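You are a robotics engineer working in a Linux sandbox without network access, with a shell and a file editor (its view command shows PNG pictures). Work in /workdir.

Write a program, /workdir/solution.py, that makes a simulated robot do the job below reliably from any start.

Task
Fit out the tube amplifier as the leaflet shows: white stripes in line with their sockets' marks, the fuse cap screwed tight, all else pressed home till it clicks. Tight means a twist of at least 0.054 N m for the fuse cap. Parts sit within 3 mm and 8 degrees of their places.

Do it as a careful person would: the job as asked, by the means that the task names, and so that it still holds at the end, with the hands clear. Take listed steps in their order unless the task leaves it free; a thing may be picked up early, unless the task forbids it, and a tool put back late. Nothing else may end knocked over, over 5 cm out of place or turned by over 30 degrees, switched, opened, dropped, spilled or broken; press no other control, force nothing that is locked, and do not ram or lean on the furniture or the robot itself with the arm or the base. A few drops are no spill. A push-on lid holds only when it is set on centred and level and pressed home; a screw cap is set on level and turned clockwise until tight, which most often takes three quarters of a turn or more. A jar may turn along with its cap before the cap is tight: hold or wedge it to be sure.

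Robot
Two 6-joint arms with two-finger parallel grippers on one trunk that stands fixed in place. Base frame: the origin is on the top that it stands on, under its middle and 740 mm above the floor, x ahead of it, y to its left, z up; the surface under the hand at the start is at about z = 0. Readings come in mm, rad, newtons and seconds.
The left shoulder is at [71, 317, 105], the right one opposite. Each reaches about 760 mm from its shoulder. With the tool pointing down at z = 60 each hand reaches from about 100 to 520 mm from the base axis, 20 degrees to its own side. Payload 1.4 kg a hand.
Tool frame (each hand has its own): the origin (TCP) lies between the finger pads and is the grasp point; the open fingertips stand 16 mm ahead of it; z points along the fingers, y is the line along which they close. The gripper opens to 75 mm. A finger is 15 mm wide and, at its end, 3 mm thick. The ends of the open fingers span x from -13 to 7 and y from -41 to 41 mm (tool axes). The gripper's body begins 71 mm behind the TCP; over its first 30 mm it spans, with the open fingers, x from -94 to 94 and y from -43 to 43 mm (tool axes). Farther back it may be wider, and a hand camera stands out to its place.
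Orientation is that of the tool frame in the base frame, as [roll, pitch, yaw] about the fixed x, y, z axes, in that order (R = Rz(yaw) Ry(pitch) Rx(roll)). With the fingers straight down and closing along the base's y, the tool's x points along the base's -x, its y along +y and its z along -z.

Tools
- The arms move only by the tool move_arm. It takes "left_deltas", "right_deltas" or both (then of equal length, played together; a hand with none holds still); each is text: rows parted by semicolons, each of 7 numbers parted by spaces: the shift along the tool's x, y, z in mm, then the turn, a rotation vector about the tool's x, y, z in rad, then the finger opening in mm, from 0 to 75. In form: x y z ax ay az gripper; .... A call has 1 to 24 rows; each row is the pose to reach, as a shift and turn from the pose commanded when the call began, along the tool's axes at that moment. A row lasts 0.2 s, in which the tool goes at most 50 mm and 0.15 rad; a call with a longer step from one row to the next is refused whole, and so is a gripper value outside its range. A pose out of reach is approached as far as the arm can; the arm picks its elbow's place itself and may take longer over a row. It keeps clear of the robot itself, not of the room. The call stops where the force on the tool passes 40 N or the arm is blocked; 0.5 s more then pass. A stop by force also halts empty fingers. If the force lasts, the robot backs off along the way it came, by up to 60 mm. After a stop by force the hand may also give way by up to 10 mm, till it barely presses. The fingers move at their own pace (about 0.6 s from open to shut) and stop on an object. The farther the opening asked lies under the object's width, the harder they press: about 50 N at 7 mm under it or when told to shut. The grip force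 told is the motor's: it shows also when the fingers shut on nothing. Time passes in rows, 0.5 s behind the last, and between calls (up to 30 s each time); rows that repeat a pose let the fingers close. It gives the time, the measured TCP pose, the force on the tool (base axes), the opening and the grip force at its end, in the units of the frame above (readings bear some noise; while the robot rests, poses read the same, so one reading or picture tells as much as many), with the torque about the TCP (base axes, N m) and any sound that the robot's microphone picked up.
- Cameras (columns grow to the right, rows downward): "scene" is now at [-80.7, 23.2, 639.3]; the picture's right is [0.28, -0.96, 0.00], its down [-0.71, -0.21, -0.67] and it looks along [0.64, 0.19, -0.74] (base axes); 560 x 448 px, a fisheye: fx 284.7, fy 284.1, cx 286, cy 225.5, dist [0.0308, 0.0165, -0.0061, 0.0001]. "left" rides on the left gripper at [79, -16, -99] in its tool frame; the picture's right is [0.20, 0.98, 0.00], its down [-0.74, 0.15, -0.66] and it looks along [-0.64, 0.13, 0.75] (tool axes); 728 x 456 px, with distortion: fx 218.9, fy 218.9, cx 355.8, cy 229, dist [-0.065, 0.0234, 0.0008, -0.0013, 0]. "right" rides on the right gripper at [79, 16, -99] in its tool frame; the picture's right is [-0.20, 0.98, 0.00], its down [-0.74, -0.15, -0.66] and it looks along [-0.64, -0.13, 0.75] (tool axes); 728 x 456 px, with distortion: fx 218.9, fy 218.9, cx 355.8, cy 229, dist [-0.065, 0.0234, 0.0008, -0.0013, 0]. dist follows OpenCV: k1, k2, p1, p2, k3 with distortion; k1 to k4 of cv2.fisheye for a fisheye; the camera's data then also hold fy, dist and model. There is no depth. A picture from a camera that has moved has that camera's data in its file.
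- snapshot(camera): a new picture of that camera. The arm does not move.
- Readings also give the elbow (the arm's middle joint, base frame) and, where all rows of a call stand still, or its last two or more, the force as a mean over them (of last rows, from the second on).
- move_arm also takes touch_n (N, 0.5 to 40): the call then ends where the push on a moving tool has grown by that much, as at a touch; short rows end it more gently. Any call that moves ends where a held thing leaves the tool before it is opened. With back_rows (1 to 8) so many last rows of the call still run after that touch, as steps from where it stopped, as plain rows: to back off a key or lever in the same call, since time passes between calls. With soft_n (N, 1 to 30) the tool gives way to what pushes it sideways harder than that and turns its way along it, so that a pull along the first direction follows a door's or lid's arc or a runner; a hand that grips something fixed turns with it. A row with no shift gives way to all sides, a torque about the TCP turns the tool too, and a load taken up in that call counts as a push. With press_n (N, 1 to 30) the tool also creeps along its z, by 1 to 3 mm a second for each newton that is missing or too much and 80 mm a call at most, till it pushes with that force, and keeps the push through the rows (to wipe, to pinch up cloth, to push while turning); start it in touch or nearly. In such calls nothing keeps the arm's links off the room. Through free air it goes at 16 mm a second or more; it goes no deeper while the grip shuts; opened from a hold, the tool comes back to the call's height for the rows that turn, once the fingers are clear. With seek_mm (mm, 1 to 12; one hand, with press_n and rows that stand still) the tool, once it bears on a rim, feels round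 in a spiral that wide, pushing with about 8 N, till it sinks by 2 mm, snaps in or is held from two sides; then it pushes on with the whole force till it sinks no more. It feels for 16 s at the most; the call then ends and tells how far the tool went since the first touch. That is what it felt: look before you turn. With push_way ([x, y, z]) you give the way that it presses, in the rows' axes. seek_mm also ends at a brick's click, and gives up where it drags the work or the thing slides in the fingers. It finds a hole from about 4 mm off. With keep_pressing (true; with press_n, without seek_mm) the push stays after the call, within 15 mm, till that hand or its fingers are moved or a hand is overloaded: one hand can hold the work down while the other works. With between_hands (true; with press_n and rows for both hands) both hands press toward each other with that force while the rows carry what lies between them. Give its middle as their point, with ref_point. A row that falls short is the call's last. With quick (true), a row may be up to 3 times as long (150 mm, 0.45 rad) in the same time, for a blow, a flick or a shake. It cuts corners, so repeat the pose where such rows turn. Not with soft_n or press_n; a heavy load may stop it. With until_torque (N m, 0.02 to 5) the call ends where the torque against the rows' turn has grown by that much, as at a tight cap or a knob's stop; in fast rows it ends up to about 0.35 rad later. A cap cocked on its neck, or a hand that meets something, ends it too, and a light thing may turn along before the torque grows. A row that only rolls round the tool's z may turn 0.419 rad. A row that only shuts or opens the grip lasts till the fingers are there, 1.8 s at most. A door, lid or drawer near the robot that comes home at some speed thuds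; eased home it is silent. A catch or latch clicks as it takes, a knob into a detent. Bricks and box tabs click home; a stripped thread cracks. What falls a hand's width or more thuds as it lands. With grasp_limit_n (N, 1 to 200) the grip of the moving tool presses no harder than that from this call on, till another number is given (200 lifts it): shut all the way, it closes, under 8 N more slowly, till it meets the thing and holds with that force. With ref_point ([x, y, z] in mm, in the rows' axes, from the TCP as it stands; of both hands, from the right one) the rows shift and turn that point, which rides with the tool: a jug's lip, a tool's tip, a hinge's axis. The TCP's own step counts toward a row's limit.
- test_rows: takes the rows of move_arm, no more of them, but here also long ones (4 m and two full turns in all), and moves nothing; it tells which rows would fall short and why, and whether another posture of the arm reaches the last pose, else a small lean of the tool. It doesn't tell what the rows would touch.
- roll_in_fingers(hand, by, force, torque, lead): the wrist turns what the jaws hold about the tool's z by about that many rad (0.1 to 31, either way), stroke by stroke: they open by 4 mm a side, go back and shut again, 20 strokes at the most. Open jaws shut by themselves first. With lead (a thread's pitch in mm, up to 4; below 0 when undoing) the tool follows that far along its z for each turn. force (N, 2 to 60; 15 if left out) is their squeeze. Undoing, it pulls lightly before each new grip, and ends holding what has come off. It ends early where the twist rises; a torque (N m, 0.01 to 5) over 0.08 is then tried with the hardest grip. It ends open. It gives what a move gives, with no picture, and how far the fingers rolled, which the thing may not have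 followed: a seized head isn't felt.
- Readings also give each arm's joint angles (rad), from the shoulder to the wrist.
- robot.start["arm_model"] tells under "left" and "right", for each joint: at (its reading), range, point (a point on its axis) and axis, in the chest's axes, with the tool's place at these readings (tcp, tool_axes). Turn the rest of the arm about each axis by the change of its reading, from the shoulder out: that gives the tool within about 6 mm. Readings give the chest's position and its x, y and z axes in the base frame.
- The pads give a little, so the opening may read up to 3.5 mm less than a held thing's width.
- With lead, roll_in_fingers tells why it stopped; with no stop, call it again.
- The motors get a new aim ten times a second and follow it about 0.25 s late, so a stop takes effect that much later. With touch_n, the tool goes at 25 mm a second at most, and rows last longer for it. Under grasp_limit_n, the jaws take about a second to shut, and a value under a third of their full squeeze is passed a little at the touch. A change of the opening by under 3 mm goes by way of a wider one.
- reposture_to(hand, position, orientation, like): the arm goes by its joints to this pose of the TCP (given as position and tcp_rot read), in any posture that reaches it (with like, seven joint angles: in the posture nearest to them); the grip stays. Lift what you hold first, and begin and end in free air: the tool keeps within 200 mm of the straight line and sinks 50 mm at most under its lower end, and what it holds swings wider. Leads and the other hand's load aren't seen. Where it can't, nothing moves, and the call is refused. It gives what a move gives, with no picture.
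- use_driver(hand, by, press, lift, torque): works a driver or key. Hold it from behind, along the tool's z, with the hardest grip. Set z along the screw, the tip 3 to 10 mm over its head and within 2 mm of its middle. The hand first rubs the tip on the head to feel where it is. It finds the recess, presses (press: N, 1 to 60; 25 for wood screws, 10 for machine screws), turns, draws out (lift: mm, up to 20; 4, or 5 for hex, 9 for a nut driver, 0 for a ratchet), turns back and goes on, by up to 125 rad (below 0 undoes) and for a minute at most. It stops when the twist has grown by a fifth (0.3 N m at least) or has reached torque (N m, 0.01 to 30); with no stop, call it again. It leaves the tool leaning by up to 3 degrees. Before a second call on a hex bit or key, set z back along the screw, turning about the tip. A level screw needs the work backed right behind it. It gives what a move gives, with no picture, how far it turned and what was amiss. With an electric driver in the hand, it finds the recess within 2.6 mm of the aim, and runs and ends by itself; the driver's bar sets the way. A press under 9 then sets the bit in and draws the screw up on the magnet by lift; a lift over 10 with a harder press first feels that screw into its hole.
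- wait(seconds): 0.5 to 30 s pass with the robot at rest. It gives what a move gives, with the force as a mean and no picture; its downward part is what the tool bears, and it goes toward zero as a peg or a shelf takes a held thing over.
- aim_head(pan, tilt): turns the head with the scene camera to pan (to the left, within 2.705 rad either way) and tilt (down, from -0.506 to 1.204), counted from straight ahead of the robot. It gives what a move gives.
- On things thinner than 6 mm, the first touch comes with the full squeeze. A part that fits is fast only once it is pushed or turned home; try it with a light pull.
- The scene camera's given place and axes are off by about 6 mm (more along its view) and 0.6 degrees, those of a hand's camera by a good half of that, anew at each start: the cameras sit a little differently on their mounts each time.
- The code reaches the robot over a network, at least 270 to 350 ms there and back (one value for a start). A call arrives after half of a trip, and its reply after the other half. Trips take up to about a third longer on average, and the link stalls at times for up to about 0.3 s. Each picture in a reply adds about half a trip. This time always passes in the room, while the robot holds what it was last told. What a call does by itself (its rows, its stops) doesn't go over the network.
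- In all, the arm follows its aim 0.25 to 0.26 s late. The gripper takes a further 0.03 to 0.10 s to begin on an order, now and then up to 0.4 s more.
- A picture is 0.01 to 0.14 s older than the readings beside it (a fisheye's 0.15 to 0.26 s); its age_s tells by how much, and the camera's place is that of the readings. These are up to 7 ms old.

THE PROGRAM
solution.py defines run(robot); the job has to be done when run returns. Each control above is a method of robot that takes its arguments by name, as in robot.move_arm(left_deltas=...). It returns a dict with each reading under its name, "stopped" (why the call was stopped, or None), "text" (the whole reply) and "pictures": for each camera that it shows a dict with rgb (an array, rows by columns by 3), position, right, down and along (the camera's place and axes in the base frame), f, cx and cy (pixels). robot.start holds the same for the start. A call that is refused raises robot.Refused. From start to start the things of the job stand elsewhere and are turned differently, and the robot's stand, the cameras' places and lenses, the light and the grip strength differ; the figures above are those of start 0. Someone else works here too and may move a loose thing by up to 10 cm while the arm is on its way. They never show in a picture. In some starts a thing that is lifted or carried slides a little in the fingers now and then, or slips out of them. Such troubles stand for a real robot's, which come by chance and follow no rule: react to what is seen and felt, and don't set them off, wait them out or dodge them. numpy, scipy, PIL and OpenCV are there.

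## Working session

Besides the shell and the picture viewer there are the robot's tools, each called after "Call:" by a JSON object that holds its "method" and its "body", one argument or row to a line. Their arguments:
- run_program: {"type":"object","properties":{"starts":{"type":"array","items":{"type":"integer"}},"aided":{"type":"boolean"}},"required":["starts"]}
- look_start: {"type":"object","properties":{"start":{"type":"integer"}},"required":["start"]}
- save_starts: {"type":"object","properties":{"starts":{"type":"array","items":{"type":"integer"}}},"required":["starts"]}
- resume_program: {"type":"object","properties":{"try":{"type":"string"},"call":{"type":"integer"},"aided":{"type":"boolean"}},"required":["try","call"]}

Start 0 reads:
time: 0.0
left_position: [170.5, 537.2, 147.0]
left_tcp_rot: [3.131, 0.002, -3.136]
left_ft_force: [-0.1, 0.2, 0.0]
left_torque: [0.01, 0.02, 0.01]
left_grip_width: 75.0
left_grip_force: 0.1
left_joint angles: [-0.991, 0.037, 0.0, 1.702, 1.395, 1.574, -0.986]
left_elbow: [76.7, 326.9, 370.1]
right_position: [397.7, -296.8, 116.2]
right_tcp_rot: [3.14, -0.036, 3.141]
right_ft_force: [-0.7, -0.3, 0.2]
right_torque: [0.0, 0.03, -0.03]
right_grip_width: 75.1
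right_grip_force: 0.1
right_joint angles: [0.007, 0.466, 0.0, 1.292, 1.421, 1.569, 0.007]
right_elbow: [198.8, -296.7, 342.6]
chest position: [-0.1, 0.1, 105.0]
chest axes: [[1.0, 0.0, 0.0], [0.0, 1.0, 0.0], [0.0, 0.0, 1.0]]
head pan, tilt: [0.284, 0.84]
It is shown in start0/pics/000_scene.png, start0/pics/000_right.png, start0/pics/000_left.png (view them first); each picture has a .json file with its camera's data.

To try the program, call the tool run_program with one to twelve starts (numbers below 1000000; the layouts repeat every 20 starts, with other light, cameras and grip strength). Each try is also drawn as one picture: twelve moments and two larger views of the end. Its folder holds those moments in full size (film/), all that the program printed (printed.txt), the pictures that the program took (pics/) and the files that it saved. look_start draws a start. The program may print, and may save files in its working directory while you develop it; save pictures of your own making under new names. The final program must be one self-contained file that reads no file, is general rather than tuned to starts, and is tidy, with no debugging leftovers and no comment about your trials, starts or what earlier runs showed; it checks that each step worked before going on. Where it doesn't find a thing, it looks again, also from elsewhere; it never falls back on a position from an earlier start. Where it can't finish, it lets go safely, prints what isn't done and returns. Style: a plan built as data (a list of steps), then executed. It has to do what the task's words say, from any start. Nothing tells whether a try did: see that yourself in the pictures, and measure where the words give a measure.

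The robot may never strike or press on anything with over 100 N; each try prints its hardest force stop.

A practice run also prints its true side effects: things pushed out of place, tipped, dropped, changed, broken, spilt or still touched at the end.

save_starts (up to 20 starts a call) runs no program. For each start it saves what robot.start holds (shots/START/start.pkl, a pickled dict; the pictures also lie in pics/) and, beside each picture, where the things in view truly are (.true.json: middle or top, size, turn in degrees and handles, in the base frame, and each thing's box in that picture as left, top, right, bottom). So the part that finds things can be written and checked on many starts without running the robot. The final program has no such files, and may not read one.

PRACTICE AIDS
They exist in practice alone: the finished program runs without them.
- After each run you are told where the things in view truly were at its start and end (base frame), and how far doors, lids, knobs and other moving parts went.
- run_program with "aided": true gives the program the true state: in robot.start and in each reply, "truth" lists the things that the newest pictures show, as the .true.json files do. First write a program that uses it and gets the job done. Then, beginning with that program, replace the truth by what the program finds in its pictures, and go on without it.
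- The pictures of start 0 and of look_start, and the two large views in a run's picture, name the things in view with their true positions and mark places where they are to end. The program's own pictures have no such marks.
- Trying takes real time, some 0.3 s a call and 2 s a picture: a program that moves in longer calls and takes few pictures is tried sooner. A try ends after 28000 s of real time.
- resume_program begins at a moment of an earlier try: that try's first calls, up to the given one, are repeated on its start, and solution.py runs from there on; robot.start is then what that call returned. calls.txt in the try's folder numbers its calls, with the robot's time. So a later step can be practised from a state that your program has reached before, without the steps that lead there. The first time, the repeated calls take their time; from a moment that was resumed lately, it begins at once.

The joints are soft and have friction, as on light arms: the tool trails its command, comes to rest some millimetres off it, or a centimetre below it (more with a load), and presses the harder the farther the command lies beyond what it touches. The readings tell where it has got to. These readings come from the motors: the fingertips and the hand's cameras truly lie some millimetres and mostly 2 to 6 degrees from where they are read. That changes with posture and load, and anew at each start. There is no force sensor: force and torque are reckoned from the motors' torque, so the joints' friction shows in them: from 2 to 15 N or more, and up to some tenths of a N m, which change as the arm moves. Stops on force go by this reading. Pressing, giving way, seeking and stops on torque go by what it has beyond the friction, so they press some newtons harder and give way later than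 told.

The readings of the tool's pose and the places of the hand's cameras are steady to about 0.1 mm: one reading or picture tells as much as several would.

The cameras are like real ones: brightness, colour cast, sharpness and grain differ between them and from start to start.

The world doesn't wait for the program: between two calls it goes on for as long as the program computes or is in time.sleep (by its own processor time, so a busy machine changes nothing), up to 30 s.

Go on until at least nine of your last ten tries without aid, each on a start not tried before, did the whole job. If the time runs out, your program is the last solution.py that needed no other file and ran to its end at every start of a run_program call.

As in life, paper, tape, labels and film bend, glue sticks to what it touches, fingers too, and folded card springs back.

```bash
cd /workdir; ls -laR . | head -50; cat start0/pics/*.json; nproc; free -g; python3 -c "import cv2, numpy, scipy; print(cv2.__version__, numpy.__version__, scipy.__version__)"
```

```text
.:
total 16
drwxr-xr-x  4 agent agent 4096 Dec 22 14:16 .
drwxr-xr-x 22 root  root  4096 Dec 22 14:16 ..
drwxr-xr-x  2 agent agent 4096 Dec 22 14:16 pics
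drwxr-xr-x  3 agent agent 4096 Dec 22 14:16 start0

./pics:
total 8
drwxr-xr-x 2 agent agent 4096 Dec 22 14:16 .
drwxr-xr-x 4 agent agent 4096 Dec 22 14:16 ..

./start0:
total 12
drwxr-xr-x 3 agent agent 4096 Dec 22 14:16 .
drwxr-xr-x 4 agent agent 4096 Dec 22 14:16 ..
drwxr-xr-x 2 agent agent 4096 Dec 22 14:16 pics

./start0/pics:
total 1248
drwxr-xr-x 2 agent agent   4096 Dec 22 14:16 .
drwxr-xr-x 3 agent agent   4096 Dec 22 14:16 ..
-rw-r--r-- 1 agent agent    272 Jan  1  1970 000_left.json
-rw-r--r-- 1 agent agent 405071 Jan  1  1970 000_left.png
-rw-r--r-- 1 agent agent    276 Jan  1  1970 000_right.json
-rw-r--r-- 1 agent agent 432858 Jan  1  1970 000_right.png
-rw-r--r-- 1 agent agent    270 Jan  1  1970 000_scene.json
-rw-r--r-- 1 agent agent 416727 Jan  1  1970 000_scene.png
{"position": [91.9, 519.3, 245.9], "right": [-0.2085, 0.9779, 0.0082], "down": [0.7361, 0.1515, 0.6597], "along": [0.6439, 0.1436, -0.7515], "f": 218.9, "cx": 355.8, "cy": 229.0, "fy": 218.9, "dist": [-0.065, 0.0234, 0.0008, -0.0013, 0], "model": "radial", "age_s": 0.023}{"position": [322.5, -280.0, 217.8], "right": [0.2028, 0.9792, -0.0059], "down": [0.7613, -0.1539, 0.6298], "along": [0.6159, -0.1322, -0.7767], "f": 218.9, "cx": 355.8, "cy": 229.0, "fy": 218.9, "dist": [-0.065, 0.0234, 0.0008, -0.0013, 0], "model": "radial", "age_s": 0.038}{"position": [-80.7, 23.2, 639.3], "right": [0.2809, -0.9597, 0.0], "down": [-0.7146, -0.2091, -0.6676], "along": [0.6407, 0.1875, -0.7446], "f": 284.7, "cx": 286.0, "cy": 225.5, "fy": 284.1, "dist": [0.0308, 0.0165, -0.0061, 0.0001], "model": "fisheye", "age_s": 0.234}2
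               total        used        free      shared  buff/cache   available
Mem:               3           0           3           0           0           3
Swap:              0           0           0
4.12.0 2.3.5 1.16.1
```

View /workdir/start0/pics/000_scene.png

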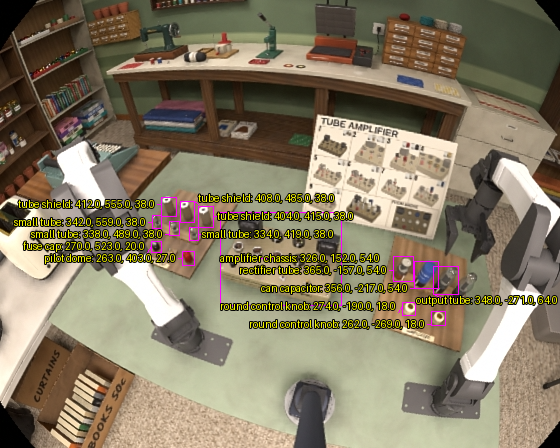

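View /workdir/start0/pics/000_right.png

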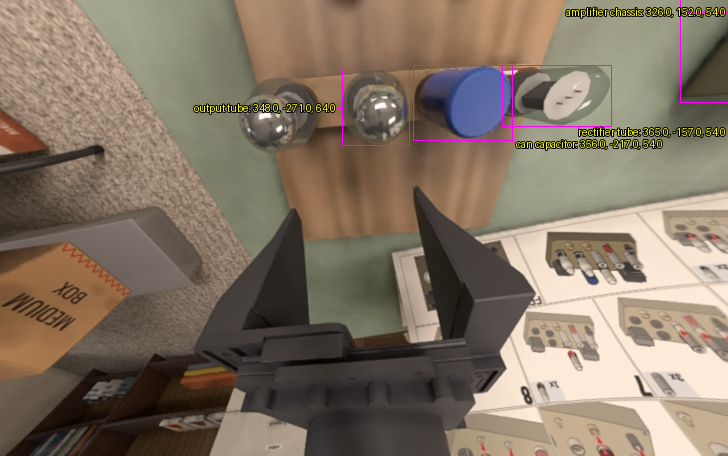

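View /workdir/start0/pics/000_left.png

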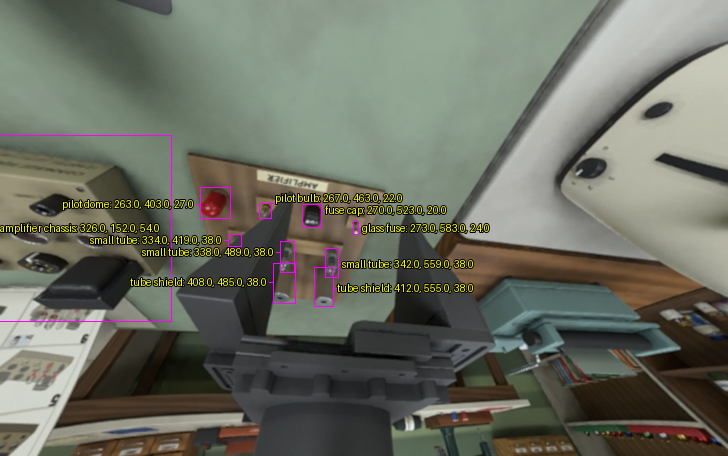

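Call:
{"method": "save_starts", "body": {
  "starts": [0,1,2,3,4,5,6,7,8,9,10,11,12,13,14,15,16,17,18,19]
}}

```text
shots/0: start.pkl, pics/000_scene.true.json, pics/000_right.true.json, pics/000_left.true.json
shots/1: start.pkl, pics/000_scene.true.json, pics/000_right.true.json, pics/000_left.true.json
shots/2: start.pkl, pics/000_scene.true.json, pics/000_right.true.json, pics/000_left.true.json
shots/3: start.pkl, pics/000_scene.true.json, pics/000_right.true.json, pics/000_left.true.json
shots/4: start.pkl, pics/000_scene.true.json, pics/000_right.true.json, pics/000_left.true.json
shots/5: start.pkl, pics/000_scene.true.json, pics/000_right.true.json, pics/000_left.true.json
shots/6: start.pkl, pics/000_scene.true.json, pics/000_right.true.json, pics/000_left.true.json
shots/7: start.pkl, pics/000_scene.true.json, pics/000_right.true.json, pics/000_left.true.json
shots/8: start.pkl, pics/000_scene.true.json, pics/000_right.true.json, pics/000_left.true.json
shots/9: start.pkl, pics/000_scene.true.json, pics/000_right.true.json, pics/000_left.true.json
shots/10: start.pkl, pics/000_scene.true.json, pics/000_right.true.json, pics/000_left.true.json
shots/11: start.pkl, pics/000_scene.true.json, pics/000_right.true.json, pics/000_left.true.json
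shots/12: start.pkl, pics/000_scene.true.json, pics/000_right.true.json, pics/000_left.true.json
shots/13: start.pkl, pics/000_scene.true.json, pics/000_right.true.json, pics/000_left.true.json
shots/14: start.pkl, pics/000_scene.true.json, pics/000_right.true.json, pics/000_left.true.json
shots/15: start.pkl, pics/000_scene.true.json, pics/000_right.true.json, pics/000_left.true.json
shots/16: start.pkl, pics/000_scene.true.json, pics/000_right.true.json, pics/000_left.true.json
shots/17: start.pkl, pics/000_scene.true.json, pics/000_right.true.json, pics/000_left.true.json
shots/18: start.pkl, pics/000_scene.true.json, pics/000_right.true.json, pics/000_left.true.json
shots/19: start.pkl, pics/000_scene.true.json, pics/000_right.true.json, pics/000_left.true.json
```

Call:
{"method": "look_start", "body": {
  "start": 1
}}

```text
time: 0.0
left_position: [159.7, 541.4, 124.8]
left_tcp_rot: [3.128, -0.004, -3.14]
left_ft_force: [0.3, 0.6, -0.1]
left_torque: [0.02, -0.02, 0.01]
left_grip_width: 74.9
left_grip_force: 0.1
left_joint angles: [-1.028, 0.024, 0.0, 1.803, 1.304, 1.581, -1.026]
left_elbow: [73.1, 324.3, 368.0]
right_position: [397.0, -296.7, 118.1]
right_tcp_rot: [3.138, -0.038, 3.138]
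right_ft_force: [0.0, 1.2, -0.7]
right_torque: [0.0, -0.01, -0.01]
right_grip_width: 75.0
right_grip_force: 0.2
right_joint angles: [0.007, 0.464, 0.0, 1.285, 1.429, 1.567, 0.009]
right_elbow: [198.8, -298.3, 341.9]
chest position: [0.1, 0.0, 104.9]
chest axes: [[1.0, 0.0, 0.0], [0.0, 1.0, 0.0], [0.0, 0.0, 1.0]]
head pan, tilt: [0.276, 0.735]
pictures: runs/002_start1/pics/000_scene.png, runs/002_start1/pics/000_right.png, runs/002_start1/pics/000_left.png
```

```bash
cd /workdir; cat shots/0/pics/000_scene.true.json; echo; python3 -c "
import pickle
d=pickle.load(open('shots/0/start.pkl','rb'))
for k,v in d.items():
    if k=='pictures':
        for c,p in v.items():
            print(c,{kk:(vv if kk!='rgb' else vv.shape) for kk,vv in p.items()})
    else: print(k,v)
"
```

```text
{"time_s": 0.0, "things": [{"name": "amplifier chassis", "centre": [326.0, 152.0, 54.0], "size": [280.0, 170.0, 108.0], "yaw": -90.0, "tilt": 0, "foot_top_z": [0.0, 108.0], "box": [220, 212, 341, 305]}, {"name": "glass fuse", "centre": [273.0, 583.0, 24.0], "size": [6.0, 6.0, 32.0], "yaw": -93.0, "tilt": 0, "foot_top_z": [8.0, 40.0]}, {"name": "pilot bulb", "centre": [267.0, 463.0, 22.0], "size": [11.0, 11.0, 28.0], "yaw": -93.0, "tilt": 0, "foot_top_z": [8.0, 36.0]}, {"name": "fuse cap", "centre": [270.0, 523.0, 20.0], "size": [23.0, 23.0, 24.0], "yaw": -93.0, "tilt": 0, "foot_top_z": [8.0, 32.0], "box": [151, 241, 161, 252]}, {"name": "pilot dome", "centre": [263.0, 403.0, 27.0], "size": [23.0, 23.0, 38.0], "yaw": -93.0, "tilt": 0, "foot_top_z": [8.0, 46.0], "box": [182, 251, 194, 265]}, {"name": "round control knob", "centre": [274.0, -190.0, 18.0], "size": [27.0, 27.0, 20.0], "yaw": -98.0, "tilt": 0, "foot_top_z": [8.0, 28.0], "box": [402, 302, 415, 315]}, {"name": "round control knob",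 "centre": [262.0, -269.0, 18.0], "size": [27.0, 27.0, 20.0], "yaw": -98.0, "tilt": 0, "foot_top_z": [8.0, 28.0], "box": [431, 311, 445, 325]}, {"name": "small tube", "centre": [342.0, 559.0, 38.0], "size": [21.0, 21.0, 55.0], "yaw": -93.0, "tilt": 0, "foot_top_z": [10.0, 65.0], "box": [152, 215, 161, 228]}, {"name": "small tube", "centre": [338.0, 489.0, 38.0], "size": [21.0, 21.0, 55.0], "yaw": -93.0, "tilt": 0, "foot_top_z": [10.0, 65.0], "box": [169, 221, 179, 235]}, {"name": "small tube", "centre": [334.0, 419.0, 38.0], "size": [21.0, 21.0, 55.0], "yaw": -93.0, "tilt": 0, "foot_top_z": [10.0, 65.0], "box": [189, 227, 198, 240]}, {"name": "tube shield", "centre": [412.0, 555.0, 38.0], "size": [29.0, 29.0, 60.0], "yaw": -93.0, "tilt": 0, "foot_top_z": [8.0, 69.0], "box": [161, 197, 176, 216]}, {"name": "tube shield", "centre": [408.0, 485.0, 38.0], "size": [29.0, 29.0, 60.0], "yaw": -93.0, "tilt": 0, "foot_top_z": [8.0, 69.0], "box": [180, 201, 194, 222]}, {"name": "tube shield", "centre": [404.0, 415.0, 38.0], "size": [29.0, 29.0, 60.0], "yaw": -93.0, "tilt": 0, "foot_top_z": [8.0, 69.0], "box": [198, 206, 213, 227]}, {"name": "rectifier tube", "centre": [365.0, -157.0, 54.0], "size": [32.0, 32.0, 87.0], "yaw": -63.0, "tilt": 0, "foot_top_z": [10.0, 97.0], "box": [393, 256, 413, 281]}, {"name": "can capacitor", "centre": [356.0, -217.0, 54.0], "size": [35.0, 35.0, 87.0], "yaw": -148.0, "tilt": 0, "foot_top_z": [10.0, 97.0], "box": [414, 261, 438, 288]}, {"name": "output tube", "centre": [348.0, -271.0, 64.0], "size": [39.0, 39.0, 108.0], "yaw": -123.0, "tilt": 0, "foot_top_z": [10.0, 118.0], "box": [433, 266, 458, 294]}]}
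stopped None
text time: 0.0
left_position: [170.5, 537.2, 147.0]
left_tcp_rot: [3.131, 0.002, -3.136]
left_ft_force: [-0.1, 0.2, 0.0]
left_torque: [0.01, 0.02, 0.01]
left_grip_width: 75.0
left_grip_force: 0.1
left_joint angles: [-0.991, 0.037, 0.0, 1.702, 1.395, 1.574, -0.986]
left_elbow: [76.7, 326.9, 370.1]
right_position: [397.7, -296.8, 116.2]
right_tcp_rot: [3.14, -0.036, 3.141]
right_ft_force: [-0.7, -0.3, 0.2]
right_torque: [0.0, 0.03, -0.03]
right_grip_width: 75.1
right_grip_force: 0.1
right_joint angles: [0.007, 0.466, 0.0, 1.292, 1.421, 1.569, 0.007]
right_elbow: [198.8, -296.7, 342.6]
chest position: [-0.1, 0.1, 105.0]
chest axes: [[1.0, 0.0, 0.0], [0.0, 1.0, 0.0], [0.0, 0.0, 1.0]]
head pan, tilt: [0.284, 0.84]
time 0.0
left_position [170.5, 537.2, 147.0]
left_tcp_rot [3.131, 0.002, -3.136]
left_ft_force [-0.1, 0.2, 0.0]
left_torque [0.01, 0.02, 0.01]
left_grip_width 75.0
left_grip_force 0.1
left_joint angles [-0.991, 0.037, 0.0, 1.702, 1.395, 1.574, -0.986]
left_elbow [76.7, 326.9, 370.1]
right_position [397.7, -296.8, 116.2]
right_tcp_rot [3.14, -0.036, 3.141]
right_ft_force [-0.7, -0.3, 0.2]
right_torque [0.0, 0.03, -0.03]
right_grip_width 75.1
right_grip_force 0.1
right_joint angles [0.007, 0.466, 0.0, 1.292, 1.421, 1.569, 0.007]
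right_elbow [198.8, -296.7, 342.6]
chest position [-0.1, 0.1, 105.0]
chest axes [[1.0, 0.0, 0.0], [0.0, 1.0, 0.0], [0.0, 0.0, 1.0]]
head pan, tilt [0.284, 0.84]
scene {'position': array([-80.7,  23.2, 639.3]), 'right': array([ 0.2809, -0.9597,  0.    ]), 'down': array([-0.7146, -0.2091, -0.6676]), 'along': array([ 0.6407,  0.1875, -0.7446]), 'f': 284.7, 'cx': 286.0, 'cy': 225.5, 'fy': 284.1, 'dist': array([ 0.0308,  0.0165, -0.0061,  0.0001]), 'model': 'fisheye', 'age_s': 0.234, 'rgb': (448, 560, 3)}
right {'position': array([ 322.5, -280. ,  217.8]), 'right': array([ 0.2028,  0.9792, -0.0059]), 'down': array([ 0.7613, -0.1539,  0.6298]), 'along': array([ 0.6159, -0.1322, -0.7767]), 'f': 218.9, 'cx': 355.8, 'cy': 229.0, 'fy': 218.9, 'dist': array([-0.065 ,  0.0234,  0.0008, -0.0013,  0.    ]), 'model': 'radial', 'age_s': 0.038, 'rgb': (456, 728, 3)}
left {'position': array([ 91.9, 519.3, 245.9]), 'right': array([-0.2085,  0.9779,  0.0082]), 'down': array([0.7361, 0.1515, 0.6597]), 'along': array([ 0.6439,  0.1436, -0.7515]), 'f': 218.9, 'cx': 355.8, 'cy': 229.0, 'fy': 218.9, 'dist': array([-0.065 ,  0.0234,  0.0008, -0.0013,  0.    ]), 'model': 'radial', 'age_s': 0.023, 'rgb': (456, 728, 3)}
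arm_model {'left': {'at': [-0.99152, 0.03578, 0.0, 1.70187, 1.39452, 1.57499, -0.98629], 'range': [[-2.58309, 3.01942], [-1.53589, 2.05949], [0.0, 0.0], [0.03491, 3.05433], [-1.53589, 1.53589], [0.03491, 3.10669], [-2.05949, 2.05949]], 'point': [[60.0, 300.0, -40.9], [71.0, 316.7, 0.0], [71.0, 316.7, 0.0], [76.1, 324.6, 263.9], [213.8, 535.2, 282.3], [235.8, 568.8, 208.7], [214.3, 536.1, 173.0]], 'axis': [[0.0, 0.0, -1.0], [-0.8369, 0.5474, 0.0], [0.0, 0.0, 0.0], [-0.8369, 0.5474, 0.0], [-0.8369, 0.5474, 0.0], [0.5473, 0.8369, 0.0093], [-0.0017, -0.0101, 0.9999]], 'slides': [False, False, False, False, False, False, False], 'tcp': [170.5, 537.2, 42.0], 'tool_axes': [[-1.0, -0.0054, -0.0017], [-0.0054, 0.9999, 0.0101], [0.0017, 0.0101, -0.9999]]}, 'right': {'at': [0.00698, 0.4653, 0.0, 1.29102, 1.42105, 1.56835, 0.00698], 'range': [[-2.58309, 3.01942], [-1.53589, 2.05949], [0.0, 0.0], [0.03491, 3.05433], [-1.53589, 1.53589], [0.03491, 3.10669], [-2.05949, 2.05949]], 'point': [[60.0, -300.0, -40.9], [80.0, -299.8, 0.0], [80.0, -299.8, 0.0], [198.5, -299.0, 236.0], [450.3, -297.2, 249.7], [487.1, -297.0, 174.4], [446.4, -297.2, 140.5]], 'axis': [[0.0, 0.0, 1.0], [-0.007, 1.0, 0.0], [0.0, 0.0, 0.0], [-0.007, 1.0, 0.0], [-0.007, 1.0, 0.0], [-0.9993, -0.007, 0.0358], [-0.0358, 0.0021, -0.9994]], 'slides': [False, False, False, False, False, False, False], 'tcp': [397.7, -296.9, 11.2], 'tool_axes': [[-0.9994, 0.0, 0.0358], [0.0001, 1.0, 0.0021], [-0.0358, 0.0021, -0.9994]]}}
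```

View /workdir/runs/002_start1/pics/000_scene.png

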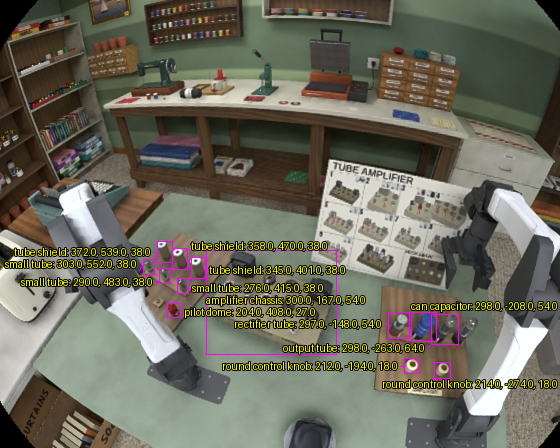

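```bash
cd /workdir; python3 -c "
import json,glob
for s in range(20):
    th={}
    for c in ['scene','left','right']:
        for t in json.load(open(f'shots/{s}/pics/000_{c}.true.json'))['things']:
            th[(t['name'],tuple(t['centre']))]=t
    print('START',s)
    for k in sorted(th):
        t=th[k]
        print('   ',t['name'],[int(x) for x in t['centre']],[int(x) for x in t['size']],t['yaw'],t['tilt'],{kk:v for kk,v in t.items() if kk not in('name','centre','size','yaw','tilt','box','foot_top_z')})
" > /tmp/all.txt; head -80 /tmp/all.txt; grep chassis /tmp/all.txt; awk '{print $1,$2,$3}' /tmp/all.txt | sed 's/\[.*//' | sort | uniq -c | grep -v START
```

```text
START 0
    amplifier chassis [326, 152, 54] [280, 170, 108] -90.0 0 {}
    can capacitor [356, -217, 54] [35, 35, 87] -148.0 0 {}
    fuse cap [270, 523, 20] [23, 23, 24] -93.0 0 {}
    glass fuse [273, 583, 24] [6, 6, 32] -93.0 0 {}
    output tube [348, -271, 64] [39, 39, 108] -123.0 0 {}
    pilot bulb [267, 463, 22] [11, 11, 28] -93.0 0 {}
    pilot dome [263, 403, 27] [23, 23, 38] -93.0 0 {}
    rectifier tube [365, -157, 54] [32, 32, 87] -63.0 0 {}
    round control knob [262, -269, 18] [27, 27, 20] -98.0 0 {}
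    round control knob [274, -190, 18] [27, 27, 20] -98.0 0 {}
    small tube [334, 419, 38] [21, 21, 55] -93.0 0 {}
    small tube [338, 489, 38] [21, 21, 55] -93.0 0 {}
    small tube [342, 559, 38] [21, 21, 55] -93.0 0 {}
    tube shield [404, 415, 38] [29, 29, 60] -93.0 0 {}
    tube shield [408, 485, 38] [29, 29, 60] -93.0 0 {}
    tube shield [412, 555, 38] [29, 29, 60] -93.0 0 {}
START 1
    amplifier chassis [300, 167, 54] [280, 170, 108] -96.0 0 {}
    can capacitor [298, -208, 54] [35, 35, 87] -139.0 0 {}
    fuse cap [227, 526, 20] [23, 23, 24] -101.0 0 {}
    glass fuse [238, 585, 24] [6, 6, 32] -101.0 0 {}
    output tube [298, -263, 64] [39, 39, 108] -114.0 0 {}
    pilot bulb [215, 467, 22] [11, 11, 28] -101.0 0 {}
    pilot dome [204, 408, 27] [23, 23, 38] -101.0 0 {}
    rectifier tube [297, -148, 54] [32, 32, 87] -54.0 0 {}
    round control knob [212, -194, 18] [27, 27, 20] -89.0 0 {}
    round control knob [214, -274, 18] [27, 27, 20] -89.0 0 {}
    small tube [276, 415, 38] [21, 21, 55] -101.0 0 {}
    small tube [290, 483, 38] [21, 21, 55] -101.0 0 {}
    small tube [303, 552, 38] [21, 21, 55] -101.0 0 {}
    tube shield [345, 401, 38] [29, 29, 60] -101.0 0 {}
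    tube shield [358, 470, 38] [29, 29, 60] -101.0 0 {}
    tube shield [372, 539, 38] [29, 29, 60] -101.0 0 {}
START 2
    amplifier chassis [315, 152, 54] [280, 170, 108] -80.0 0 {}
    can capacitor [296, -207, 54] [35, 35, 87] -139.0 0 {}
    fuse cap [202, 510, 20] [23, 23, 24] -89.0 0 {}
    glass fuse [201, 570, 24] [6, 6, 32] -89.0 0 {}
    output tube [297, -262, 64] [39, 39, 108] -114.0 0 {}
    pilot bulb [203, 450, 22] [11, 11, 28] -89.0 0 {}
    pilot dome [204, 390, 27] [23, 23, 38] -89.0 0 {}
    rectifier tube [295, -147, 54] [32, 32, 87] -54.0 0 {}
    round control knob [211, -193, 18] [27, 27, 20] -89.0 0 {}
    round control knob [212, -273, 18] [27, 27, 20] -89.0 0 {}
    small tube [272, 551, 38] [21, 21, 55] -89.0 0 {}
    small tube [273, 481, 38] [21, 21, 55] -89.0 0 {}
    small tube [274, 411, 38] [21, 21, 55] -89.0 0 {}
    tube shield [342, 552, 38] [29, 29, 60] -89.0 0 {}
    tube shield [343, 482, 38] [29, 29, 60] -89.0 0 {}
    tube shield [344, 412, 38] [29, 29, 60] -89.0 0 {}
START 3
    amplifier chassis [374, 175, 54] [280, 170, 108] -77.0 0 {}
    can capacitor [354, -205, 54] [35, 35, 87] -139.0 0 {}
    fuse cap [267, 521, 20] [23, 23, 24] -92.0 0 {}
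    glass fuse [269, 581, 24] [6, 6, 32] -92.0 0 {}
    output tube [355, -315, 64] [39, 39, 108] -29.0 0 {}
    output tube [355, -260, 64] [39, 39, 108] -114.0 0 {}
    pilot dome [263, 401, 27] [23, 23, 38] -92.0 0 {}
    rectifier tube [354, -145, 54] [32, 32, 87] -54.0 0 {}
    round control knob [269, -191, 18] [27, 27, 20] -89.0 0 {}
    round control knob [270, -271, 18] [27, 27, 20] -89.0 0 {}
    small tube [334, 419, 38] [21, 21, 55] -92.0 0 {}
    small tube [336, 489, 38] [21, 21, 55] -92.0 0 {}
    small tube [338, 559, 38] [21, 21, 55] -92.0 0 {}
    tube shield [404, 417, 38] [29, 29, 60] -92.0 0 {}
    tube shield [406, 487, 38] [29, 29, 60] -92.0 0 {}
    tube shield [408, 557, 38] [29, 29, 60] -92.0 0 {}
START 4
    amplifier chassis [374, 175, 54] [280, 170, 108] -106.0 0 {}
    can capacitor [352, -201, 54] [35, 35, 87] -145.0 0 {}
    fuse cap [260, 523, 20] [23, 23, 24] -87.0 0 {}
    glass fuse [257, 583, 24] [6, 6, 32] -87.0 0 {}
    output tube [346, -255, 64] [39, 39, 108] -120.0 0 {}
    pilot bulb [263, 463, 22] [11, 11, 28] -87.0 0 {}
    pilot dome [266, 403, 27] [23, 23, 38] -87.0 0 {}
    rectifier tube [357, -141, 54] [32, 32, 87] -60.0 0 {}
    round control knob [261, -257, 18] [27, 27, 20] -95.0 0 {}
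    round control knob [268, -178, 18] [27, 27, 20] -95.0 0 {}
    small tube [328, 566, 38] [21, 21, 55] -87.0 0 {}
    amplifier chassis [326, 152, 54] [280, 170, 108] -90.0 0 {}
    amplifier chassis [300, 167, 54] [280, 170, 108] -96.0 0 {}
    amplifier chassis [315, 152, 54] [280, 170, 108] -80.0 0 {}
    amplifier chassis [374, 175, 54] [280, 170, 108] -77.0 0 {}
    amplifier chassis [374, 175, 54] [280, 170, 108] -106.0 0 {}
    amplifier chassis [361, 188, 54] [280, 170, 108] -91.0 0 {}
    amplifier chassis [353, 154, 54] [280, 170, 108] -96.0 0 {}
    amplifier chassis [331, 179, 54] [280, 170, 108] -86.0 0 {}
    amplifier chassis [309, 158, 54] [280, 170, 108] -92.0 0 {}
    amplifier chassis [309, 174, 54] [280, 170, 108] -107.0 0 {}
    amplifier chassis [275, 168, 54] [280, 170, 108] -105.0 0 {}
    amplifier chassis [289, 183, 54] [280, 170, 108] -95.0 0 {}
    amplifier chassis [327, 175, 54] [280, 170, 108] -81.0 0 {}
    amplifier chassis [344, 152, 54] [280, 170, 108] -88.0 0 {}
    amplifier chassis [349, 157, 54] [280, 170, 108] -106.0 0 {}
    amplifier chassis [321, 179, 54] [280, 170, 108] -93.0 0 {}
    amplifier chassis [348, 158, 54] [280, 170, 108] -107.0 0 {}
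    amplifier chassis [301, 163, 54] [280, 170, 108] -114.0 0 {}
    amplifier chassis [324, 183, 54] [280, 170, 108] -110.0 0 {}
    amplifier chassis [367, 157, 54] [280, 170, 108] -76.0 0 {}
     20 amplifier chassis 
     20 can capacitor 
     20 fuse cap 
     20 glass fuse 
     25 output tube 
     15 pilot bulb 
     20 pilot dome 
     20 rectifier tube 
     40 round control knob
     60 small tube 
     60 tube shield 
```

```bash
cd /workdir; mkdir -p v; python3 -c "
import cv2
im=cv2.imread('shots/0/pics/000_scene.png')
c=im[100:360,130:480]
cv2.imwrite('v/a.png',cv2.resize(c,None,fx=4,fy=4,interpolation=cv2.INTER_CUBIC))
"
```

```text
(no output)
```

View /workdir/v/a.png

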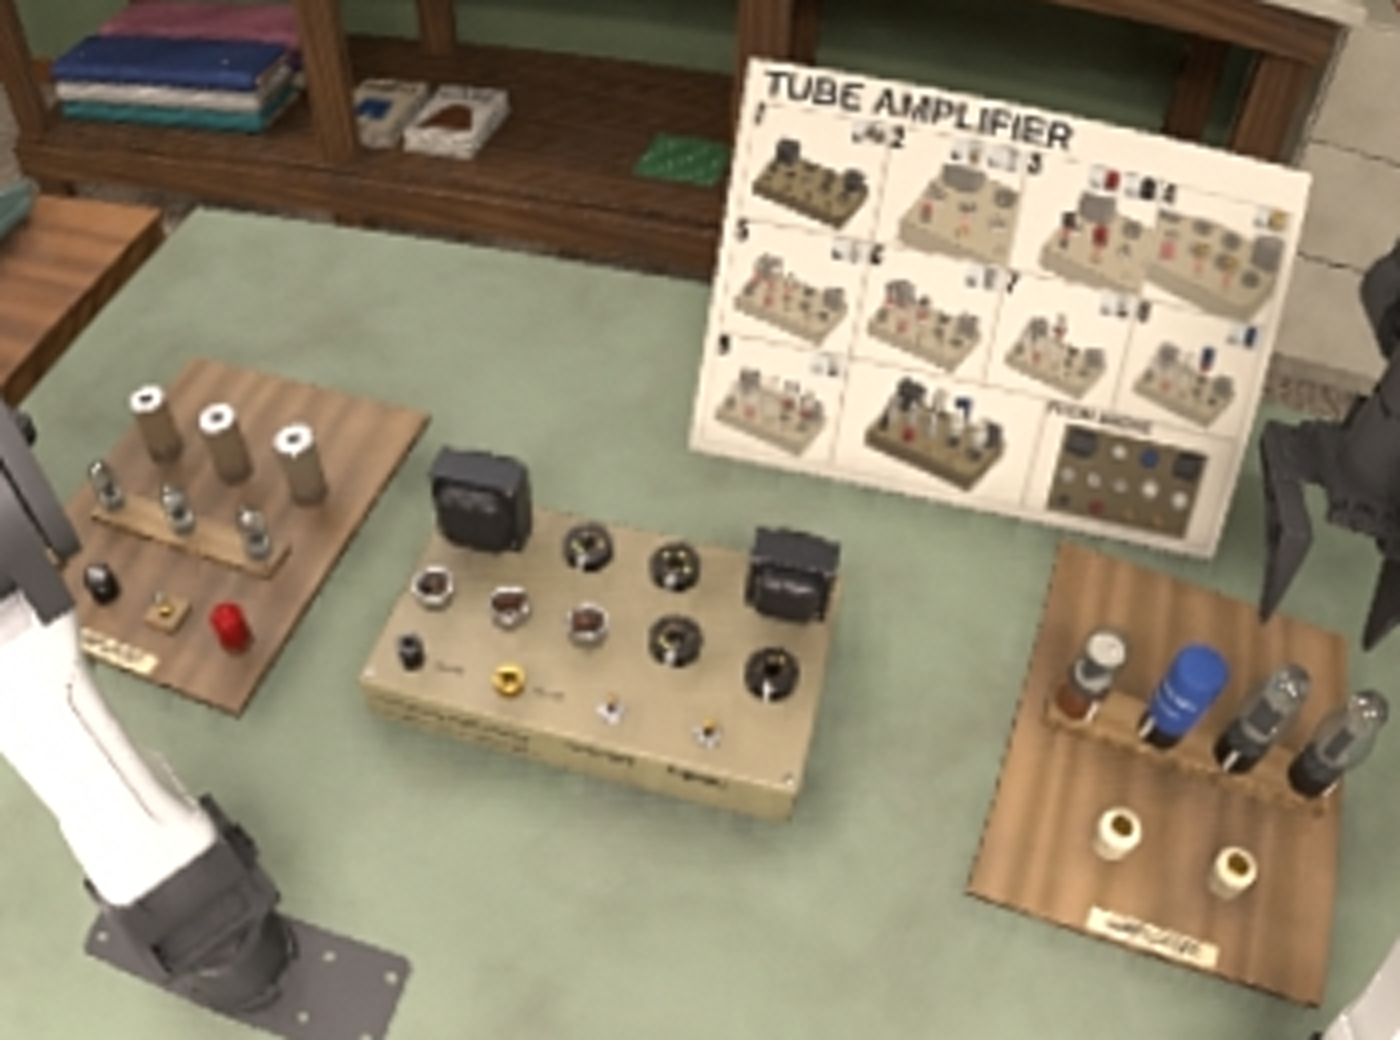

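```bash
cd /workdir; mkdir -p dev; cat > dev/base.py <<'EOF'
import numpy as np, cv2, pickle
from scipy.spatial.transform import Rotation as Rot

def rpy(r): return Rot.from_euler('xyz', r).as_matrix()
def rv(v): return Rot.from_rotvec(v).as_matrix()
def logR(R): return Rot.from_matrix(R).as_rotvec()
DOWN = np.diag([-1., 1., -1.])
def down(yaw=0., pitch=0., roll=0.):
    return rv([0, 0, yaw]) @ rv([0, pitch, 0]) @ rv([roll, 0, 0]) @ DOWN

LOG = []
def slim(r):
    return {k: v for k, v in r.items()}
def save(name='log.pkl'):
    pickle.dump(LOG, open(name, 'wb'))

class Arm:
    def __init__(s, robot, hand):
        s.robot, s.hand = robot, hand
        s.take(robot.start)
        s.cp, s.cR, s.g = s.p.copy(), s.R.copy(), 75.
    def take(s, r):
        s.last = r
        s.p = np.array(r[s.hand + '_position'], float)
        s.R = rpy(r[s.hand + '_tcp_rot'])
    def rows(s, poses):
        out = []
        for p, R, g in poses:
            d = s.cR.T @ (p - s.cp); a = logR(s.cR.T @ R)
            out.append('%.2f %.2f %.2f %.4f %.4f %.4f %.1f' % (*d, *a, g))
        return '; '.join(out)
    def play(s, poses, tag='', **kw):
        r = s.robot.move_arm(**{s.hand + '_deltas': s.rows(poses)}, **kw)
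        s.take(r)
        s.cp, s.cR, s.g = poses[-1][0].copy(), poses[-1][1].copy(), poses[-1][2]
        if r['stopped']:
            print('STOPPED', r['stopped'])
            s.cp, s.cR = s.p.copy(), s.R.copy()
        LOG.append((tag, s.hand, s.cp.copy(), s.cR.copy(), r))
        return r
    def go(s, p=None, R=None, g=None, step=40., astep=0.12, hold=0, tag='', **kw):
        p = s.cp if p is None else np.array(p, float); R = s.cR if R is None else R; g = s.g if g is None else g
        a = logR(s.cR.T @ R)
        n = max(1, int(np.ceil(max(np.linalg.norm(p - s.cp) / step, np.linalg.norm(a) / astep))))
        poses = [(s.cp + (p - s.cp) * k / n, s.cR @ rv(a * k / n), g) for k in range(1, n + 1)] + [(p, R, g)] * hold
        while poses:
            r = s.play(poses[:24], tag, **kw); poses = poses[24:]
            if r['stopped']: break
        return r
    def snap(s, tag=''):
        r = s.robot.snapshot(camera=s.hand)
        LOG.append((tag, s.hand, s.cp.copy(), s.cR.copy(), r))
        return r
EOF
cat > dev/geo.py <<'EOF'
import numpy as np, cv2, json
def ray(c, uv):
    uv=np.asarray(uv,float).reshape(-1,1,2)
    K=np.array([[c['f'],0,c['cx']],[0,c['fy'],c['cy']],[0,0,1]])
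    if c['model']=='fisheye': n=cv2.fisheye.undistortPoints(uv,K,np.array(c['dist']))
    else: n=cv2.undistortPointsIter(uv,K,np.array(c['dist'],float),None,None,(3,50,1e-9))
    n=n.reshape(-1,2)
    R=np.array([c['right'],c['down'],c['along']])
    d=np.c_[n,np.ones(len(n))]@R
    return d/np.linalg.norm(d,axis=1)[:,None]
def onz(c,uv,z):
    d=ray(c,uv); p=np.array(c['position']); return p+d*((z-p[2])/d[:,2])[:,None]
def proj(c,P):
    R=np.array([c['right'],c['down'],c['along']])
    q=(np.asarray(P,float).reshape(-1,3)-np.array(c['position']))@R.T
    x=q[:,0]/q[:,2]; y=q[:,1]/q[:,2]; k=c['dist']
    r2=x*x+y*y
    if c['model']=='fisheye':
        r=np.sqrt(r2)+1e-12; t=np.arctan(r); s=t*(1+k[0]*t**2+k[1]*t**4+k[2]*t**6+k[3]*t**8)/r
        xd,yd=x*s,y*s
    else:
        s=1+k[0]*r2+k[1]*r2**2+k[4]*r2**3
        xd=x*s+2*k[2]*x*y+k[3]*(r2+2*x*x); yd=y*s+k[2]*(r2+2*y*y)+2*k[3]*x*y
    return np.c_[c['f']*xd+c['cx'],c['fy']*yd+c['cy']]
EOF
python3 -c "
import sys; sys.path.insert(0,'dev')
from geo import *
c=json.load(open('start0/pics/000_scene.json'))
print(onz(c,[[302.5,212],[433.5,239]],0))
print(ray(c,[[317,114.5],[457.5,143.5]]))
print(onz(c,[[177,189],[237.5,203],[190,279],[394,236],[372,323],[459.5,351]],8))
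"
cat > dev/e1.py <<'EOF'
def run(robot):
    R = Arm(robot, 'right'); L = Arm(robot, 'left')
    r = R.go([330, -250, 220], down(0.3), hold=2); print(r['text']); print(r.keys(), r['pictures'].keys())
    r = R.go([380, -120, 200], down(0.0, -0.5), hold=2); print(r['text'])
    r = R.snap(); print(r['text'])
    r = R.go([430, -80, 200], down(0.0, -0.7), hold=2); print(r['text'])
    r = R.snap()
    r = L.go([300, 400, 220], down(-0.3), hold=2); print(r['text'])
    r = L.go([340, 200, 180], down(-0.3), hold=2); print(r['text'])
    r = L.snap()
    save()
EOF
cat dev/base.py dev/e1.py > solution.py
```

```text
[[ 539.04790238  150.31892295    0.        ]
 [ 544.70368034 -276.13818769    0.        ]]
[[ 0.88906999  0.15037636 -0.43236732]
 [ 0.85062819 -0.32529604 -0.41305469]]
[[ 521.43162867  604.19282171    8.        ]
 [ 512.58343906  360.6925922     8.        ]
 [ 207.90427416  372.72844456    8.        ]
 [ 513.00551164 -141.80262943    8.        ]
 [ 218.94024219 -103.51431447    8.        ]
 [ 186.79480316 -338.10111746    8.        ]]
```

Call:
{"method": "run_program", "body": {
  "starts": [0],
  "aided": true
}}

```text
start 0: the program ran to its end; ended at 11 s after 8 calls; force stops 0; side effects: none; picture: runs/003_start0/film.png
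truly, at the start (base frame, mm): amplifier chassis middle [326.0, 152.0, 54.0], turned -90.0 degrees; glass fuse middle [273.0, 583.0, 24.0], turned -93.0 degrees; pilot bulb middle [267.0, 463.0, 22.0], turned -93.0 degrees; fuse cap middle [270.0, 523.0, 20.0], turned -93.0 degrees; pilot dome middle [263.0, 403.0, 27.0], turned -93.0 degrees; round control knob middle [274.0, -190.0, 18.0], turned -98.0 degrees; round control knob middle [262.0, -269.0, 18.0], turned -98.0 degrees; small tube middle [342.0, 559.0, 38.0], turned -93.0 degrees; small tube middle [338.0, 489.0, 38.0], turned -93.0 degrees; small tube middle [334.0, 419.0, 38.0], turned -93.0 degrees; tube shield middle [412.0, 555.0, 38.0], turned -93.0 degrees; tube shield middle [408.0, 485.0, 38.0], turned -93.0 degrees; tube shield middle [404.0, 415.0, 38.0], turned -93.0 degrees; rectifier tube middle [365.0, -157.0, 54.0], turned -63.0 degrees; can capacitor middle [356.0, -217.0, 54.0], turned -148.0 degrees; output tube middle [348.0, -271.0, 64.0], turned -123.0 degrees
truly, at the end (base frame, mm): amplifier chassis middle [326.0, 152.0, 54.0], turned -90.0 degrees; glass fuse middle [273.0, 583.0, 24.0], turned -93.0 degrees; pilot bulb middle [267.0, 463.0, 22.0], turned -93.0 degrees; fuse cap middle [270.0, 523.0, 20.0], turned -93.0 degrees; pilot dome middle [263.0, 403.0, 27.0], turned -93.0 degrees; round control knob middle [274.0, -190.0, 18.0], turned -98.0 degrees; round control knob middle [262.0, -269.0, 18.0], turned -98.0 degrees; small tube middle [342.0, 559.0, 38.0], turned -93.0 degrees; small tube middle [338.0, 489.0, 38.0], turned -93.0 degrees; small tube middle [334.0, 419.0, 38.0], turned -93.0 degrees; tube shield middle [412.0, 555.0, 38.0], turned -93.0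 degrees; tube shield middle [408.0, 485.0, 38.0], turned -93.0 degrees; tube shield middle [404.0, 415.0, 38.0], turned -93.0 degrees; rectifier tube middle [365.0, -157.0, 54.0], turned -63.0 degrees; can capacitor middle [356.0, -217.0, 54.0], turned -148.0 degrees; output tube middle [348.0, -271.0, 64.0], turned -123.0 degrees
-0.26, -0.26, -0.14]
left_torque: [0.02, -0.01, -0.01]
left_grip_width: 75.0
left_grip_force: 0.1
left_joint angles: [-0.991, 0.037, 0.0, 1.702, 1.395, 1.574, -0.986]
left_elbow: [76.7, 326.9, 370.1]
right_position: [493.9, -127.5, 137.7]
right_tcp_rot: [3.14, 0.677, 2.97]
right_ft_force: [-4.5, -2.9, -1.7]
right_mean force: [-1.73, -0.7, -0.44]
right_torque: [0.06, 0.04, 0.04]
right_grip_width: 75.1
right_grip_force: 0.1
right_joint angles: [0.468, 0.374, 0.0, 1.412, 0.782, 1.951, 0.524]
right_elbow: [167.3, -251.0, 348.7]
right joints allow a turn about the tool's z of: [1.571, -2.618]
chest position: [-0.1, 0.1, 105.0]
chest axes: [[1.0, 0.0, 0.0], [0.0, 1.0, 0.0], [0.0, 0.0, 1.0]]
head pan, tilt: [0.284, 0.84]
time: 7.8
left_position: [235.9, 469.8, 178.3]
left_tcp_rot: [3.14, -0.004, 2.99]
left_ft_force: [-0.1, -0.3, -1.1]
left_torque: [0.0, -0.02, -0.06]
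left_grip_width: 75.0
left_grip_force: 0.1
left_joint angles: [-0.639, 0.024, 0.0, 1.59, 1.529, 1.574, -0.789]
left_elbow: [83.5, 318.3, 369.8]
left hand out of reach, approached as far as the arm can: row 4 (row 4: joint 4 at its end (1 is at the shoulder); short by 34.0 mm and 0.052 rad)
right_position: [493.9, -127.6, 137.9]
right_tcp_rot: [3.14, 0.677, 2.97]
right_ft_force: [-0.9, -0.9, -0.5]
right_torque: [0.03, 0.01, -0.02]
right_grip_width: 75.1
right_grip_force: 0.2
right_joint angles: [0.468, 0.374, 0.0, 1.412, 0.782, 1.951, 0.524]
right_elbow: [167.3, -251.0, 348.7]
left joints allow a turn about the tool's z of: [1.047, -2.793]
chest position: [-0.1, 0.1, 105.0]
chest axes: [[1.0, 0.0, 0.0], [0.0, 1.0, 0.0], [0.0, 0.0, 1.0]]
head pan, tilt: [0.284, 0.84]
time: 10.3
left_position: [304.4, 277.0, 139.3]
left_tcp_rot: [-3.142, -0.004, 2.992]
left_ft_force: [-1.1, 0.3, 0.2]
left_mean force: [-1.65, 0.5, -1.36]
left_torque: [-0.06, 0.0, 0.0]
left_grip_width: 75.0
left_grip_force: 0.1
left_joint angles: [0.103, 0.068, 0.0, 1.698, 1.377, 1.571, -0.047]
left_elbow: [99.3, 297.2, 369.5]
right_position: [493.9, -127.5, 137.9]
right_tcp_rot: [3.14, 0.677, 2.97]
right_ft_force: [-0.9, -1.0, 0.5]
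right_mean force: [-1.07, -1.04, -0.58]
right_torque: [0.0, 0.05, 0.0]
right_grip_width: 75.1
right_grip_force: 0.1
right_joint angles: [0.468, 0.374, 0.0, 1.412, 0.782, 1.951, 0.524]
right_elbow: [167.3, -251.0, 348.7]
left joints allow a turn about the tool's z of: [2.094, -2.269]
chest position: [-0.1, 0.1, 105.0]
chest axes: [[1.0, 0.0, 0.0], [0.0, 1.0, 0.0], [0.0, 0.0, 1.0]]
head pan, tilt: [0.284, 0.84]
```

```bash
cd /workdir; ls -R runs/003_start0; cat runs/003_start0/calls.txt; head -c 5000 runs/003_start0/printed.txt
```

```text
runs/003_start0:
calls.txt
film
film.png
log.pkl
pics
printed.txt
solution.py

runs/003_start0/film:
00_0s.png
01_0s.png
02_0s.png
03_6s.png
04_6s.png
05_6s.png
06_6s.png
07_6s.png
08_6s.png
09_11s.png
10_11s.png
11_11s.png

runs/003_start0/pics:
000_left.json
000_left.png
000_right.json
000_right.png
000_scene.json
000_scene.png
003_right.json
003_right.png
006_right.json
006_right.png
009_left.json
009_left.png
1 1.2 s move_arm
2 3.5 s move_arm
3 3.8 s snapshot
4 5.6 s move_arm
5 6.0 s snapshot
6 7.8 s move_arm
7 10.3 s move_arm
8 10.6 s snapshot
time: 1.2
left_position: [170.4, 537.3, 147.0]
left_tcp_rot: [3.131, 0.002, -3.136]
left_ft_force: [-0.4, 0.8, -0.4]
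left_torque: [0.0, 0.0, 0.01]
left_grip_width: 75.0
left_grip_force: 0.0
left_joint angles: [-0.991, 0.037, 0.0, 1.702, 1.395, 1.574, -0.986]
left_elbow: [76.7, 326.9, 370.1]
right_position: [372.7, -277.3, 157.8]
right_tcp_rot: [3.14, -0.002, -3.019]
right_ft_force: [-4.6, 0.5, -3.4]
right_torque: [0.04, -0.15, -0.06]
right_grip_width: 75.1
right_grip_force: 0.0
right_joint angles: [0.077, 0.346, 0.0, 1.288, 1.51, 1.569, -0.045]
right_elbow: [172.9, -293.0, 352.8]
right hand out of reach, approached as far as the arm can: row 2 (row 2: joint 4 at its end (1 is at the shoulder); short by 9.0 mm and 0.017 rad)
right joints allow a turn about the tool's z of: [2.094, -2.094]
chest position: [-0.1, 0.1, 105.0]
chest axes: [[1.0, 0.0, 0.0], [0.0, 1.0, 0.0], [0.0, 0.0, 1.0]]
head pan, tilt: [0.284, 0.84]
dict_keys(['stopped', 'text', 'time', 'left_position', 'left_tcp_rot', 'left_ft_force', 'left_torque', 'left_grip_width', 'left_grip_force', 'left_joint angles', 'left_elbow', 'right_position', 'right_tcp_rot', 'right_ft_force', 'right_torque', 'right_grip_width', 'right_grip_force', 'right_joint angles', 'right_elbow', 'right hand out of reach, approached as far as the arm can', "right joints allow a turn about the tool's z of", 'chest position', 'chest axes', 'head pan, tilt', 'truth', 'pictures']) dict_keys([])
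time: 3.5
left_position: [170.4, 537.2, 147.0]
left_tcp_rot: [3.131, 0.002, -3.136]
left_ft_force: [-0.2, 0.2, -0.1]
left_mean force: [-0.39, 0.11, -0.17]
left_torque: [-0.01, 0.02, 0.05]
left_grip_width: 75.0
left_grip_force: 0.2
left_joint angles: [-0.991, 0.037, 0.0, 1.702, 1.395, 1.574, -0.986]
left_elbow: [76.7, 326.9, 370.1]
right_position: [438.6, -156.8, 138.4]
right_tcp_rot: [3.141, 0.475, 2.978]
right_ft_force: [0.2, -0.2, 0.4]
right_mean force: [-0.06, -0.23, 0.39]
right_torque: [0.01, -0.01, 0.04]
right_grip_width: 75.1
right_grip_force: 0.1
right_joint angles: [0.41, 0.278, 0.0, 1.471, 0.986, 1.822, 0.522]
right_elbow: [146.7, -264.7, 361.4]
right joints allow a turn about the tool's z of: [1.571, -2.618]
chest position: [-0.1, 0.1, 105.0]
chest axes: [[1.0, 0.0, 0.0], [0.0, 1.0, 0.0], [0.0, 0.0, 1.0]]
head pan, tilt: [0.284, 0.84]
taken
time: 5.6
left_position: [170.6, 537.1, 147.0]
left_tcp_rot: [3.131, 0.002, -3.136]
left_ft_force: [-0.6, 0.5, -0.2]
left_mean force: [-0.26, -0.26, -0.14]
left_torque: [0.02, -0.01, -0.01]
left_grip_width: 75.0
left_grip_force: 0.1
left_joint angles: [-0.991, 0.037, 0.0, 1.702, 1.395, 1.574, -0.986]
left_elbow: [76.7, 326.9, 370.1]
right_position: [493.9, -127.5, 137.7]
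right_tcp_rot: [3.14, 0.677, 2.97]
right_ft_force: [-4.5, -2.9, -1.7]
right_mean force: [-1.73, -0.7, -0.44]
right_torque: [0.06, 0.04, 0.04]
right_grip_width: 75.1
right_grip_force: 0.1
right_joint angles: [0.468, 0.374, 0.0, 1.412, 0.782, 1.951, 0.524]
right_elbow: [167.3, -251.0, 348.7]
right joints allow a turn about the tool's z of: [1.571, -2.618]
chest position: [-0.1, 0.1, 105.0]
chest axes: [[1.0, 0.0, 0.0], [0.0, 1.0, 0.0], [0.0, 0.0, 1.0]]
head pan, tilt: [0.284, 0.84]
time: 7.8
left_position: [235.9, 469.8, 178.3]
left_tcp_rot: [3.14, -0.004, 2.99]
left_ft_force: [-0.1, -0.3, -1.1]
left_torque: [0.0, -0.02, -0.06]
left_grip_width: 75.0
left_grip_force: 0.1
left_joint angles: [-0.639, 0.024, 0.0, 1.59, 1.529, 1.574, -0.789]
left_elbow: [83.5, 318.3, 369.8]
left hand out of reach, approached as far as the arm can: row 4 (row 4: joint 4 at its end (1 is at the shoulder); short by 34.0 mm and 0.052 rad)
right_position: [493.9, -127.6, 137.9]
right_tcp_rot: [3.14, 0.677, 2.97]
right_ft_force: [-0.9, -0.9, -0.5]
right_torque: [0.03, 0.01, -0.02]
right_grip_width: 75.1
right_grip_force: 0.2
right_joint angles: [0.468, 0.374, 0.0, 1.412, 0.782, 1.951, 0.524]
right_elbow: [167.3, -251.0, 348.7]
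left joints allow a turn about the tool's z of: [1.047, -2.793]
chest position: [-0.1, 0.1, 105.0]
chest axes: [[1.0, 0.0, 0.0], [0.0, 1.0, 0.0], [0.0, 0.0, 1.0]]
head pan, tilt: [0.284, 0.84]
time: 10.3
left_position: [304.4, 277.0, 139.3]
left_tcp_rot: [-3.142, -0.004, 2.992]
left_ft_force: [-1.1, 0.3, 0.2]
left_mean force: [-1.65, 0.5, -1.36]
left_torque: [-0.06, 0.0, 0.0]
left_grip_width: 75.0
left_grip_force: 0.1
left_joint angles: [0.103, 0.068, 0.0, 1.698, 1.377, 1.571, -0.047]
left_elbow: [99.3, 297.2, 369.5]
right_position: [493.9, -127.5, 137.9]
right_tcp_rot: [3.14, 0.677, 2.97]
right_ft_force: [-0.9, -1.0, 0.5]
right_mean force: [-1.07, -1.04, -0.58]
right_torque: [0.0, 0.05, 0.0]
right_grip_width: 75.1
right_grip_force: 0.1
right_joint angles: [0.468, 0.374, 0.0, 1.412, 0.782, 1.951, 0.524]
right_elbow: [167.3, -251.0, 348.7]
left joints allow a turn about the tool's z of: [2.094, -2.269]
chest position: [-0.1, 0.1, 105.0]
chest axes: [[1.0, 0.0, 0.0], [0.0, 1.0, 0.0], [0.0, 0.0, 1.0]]
head pan, tilt: [0.284, 0.84]
```

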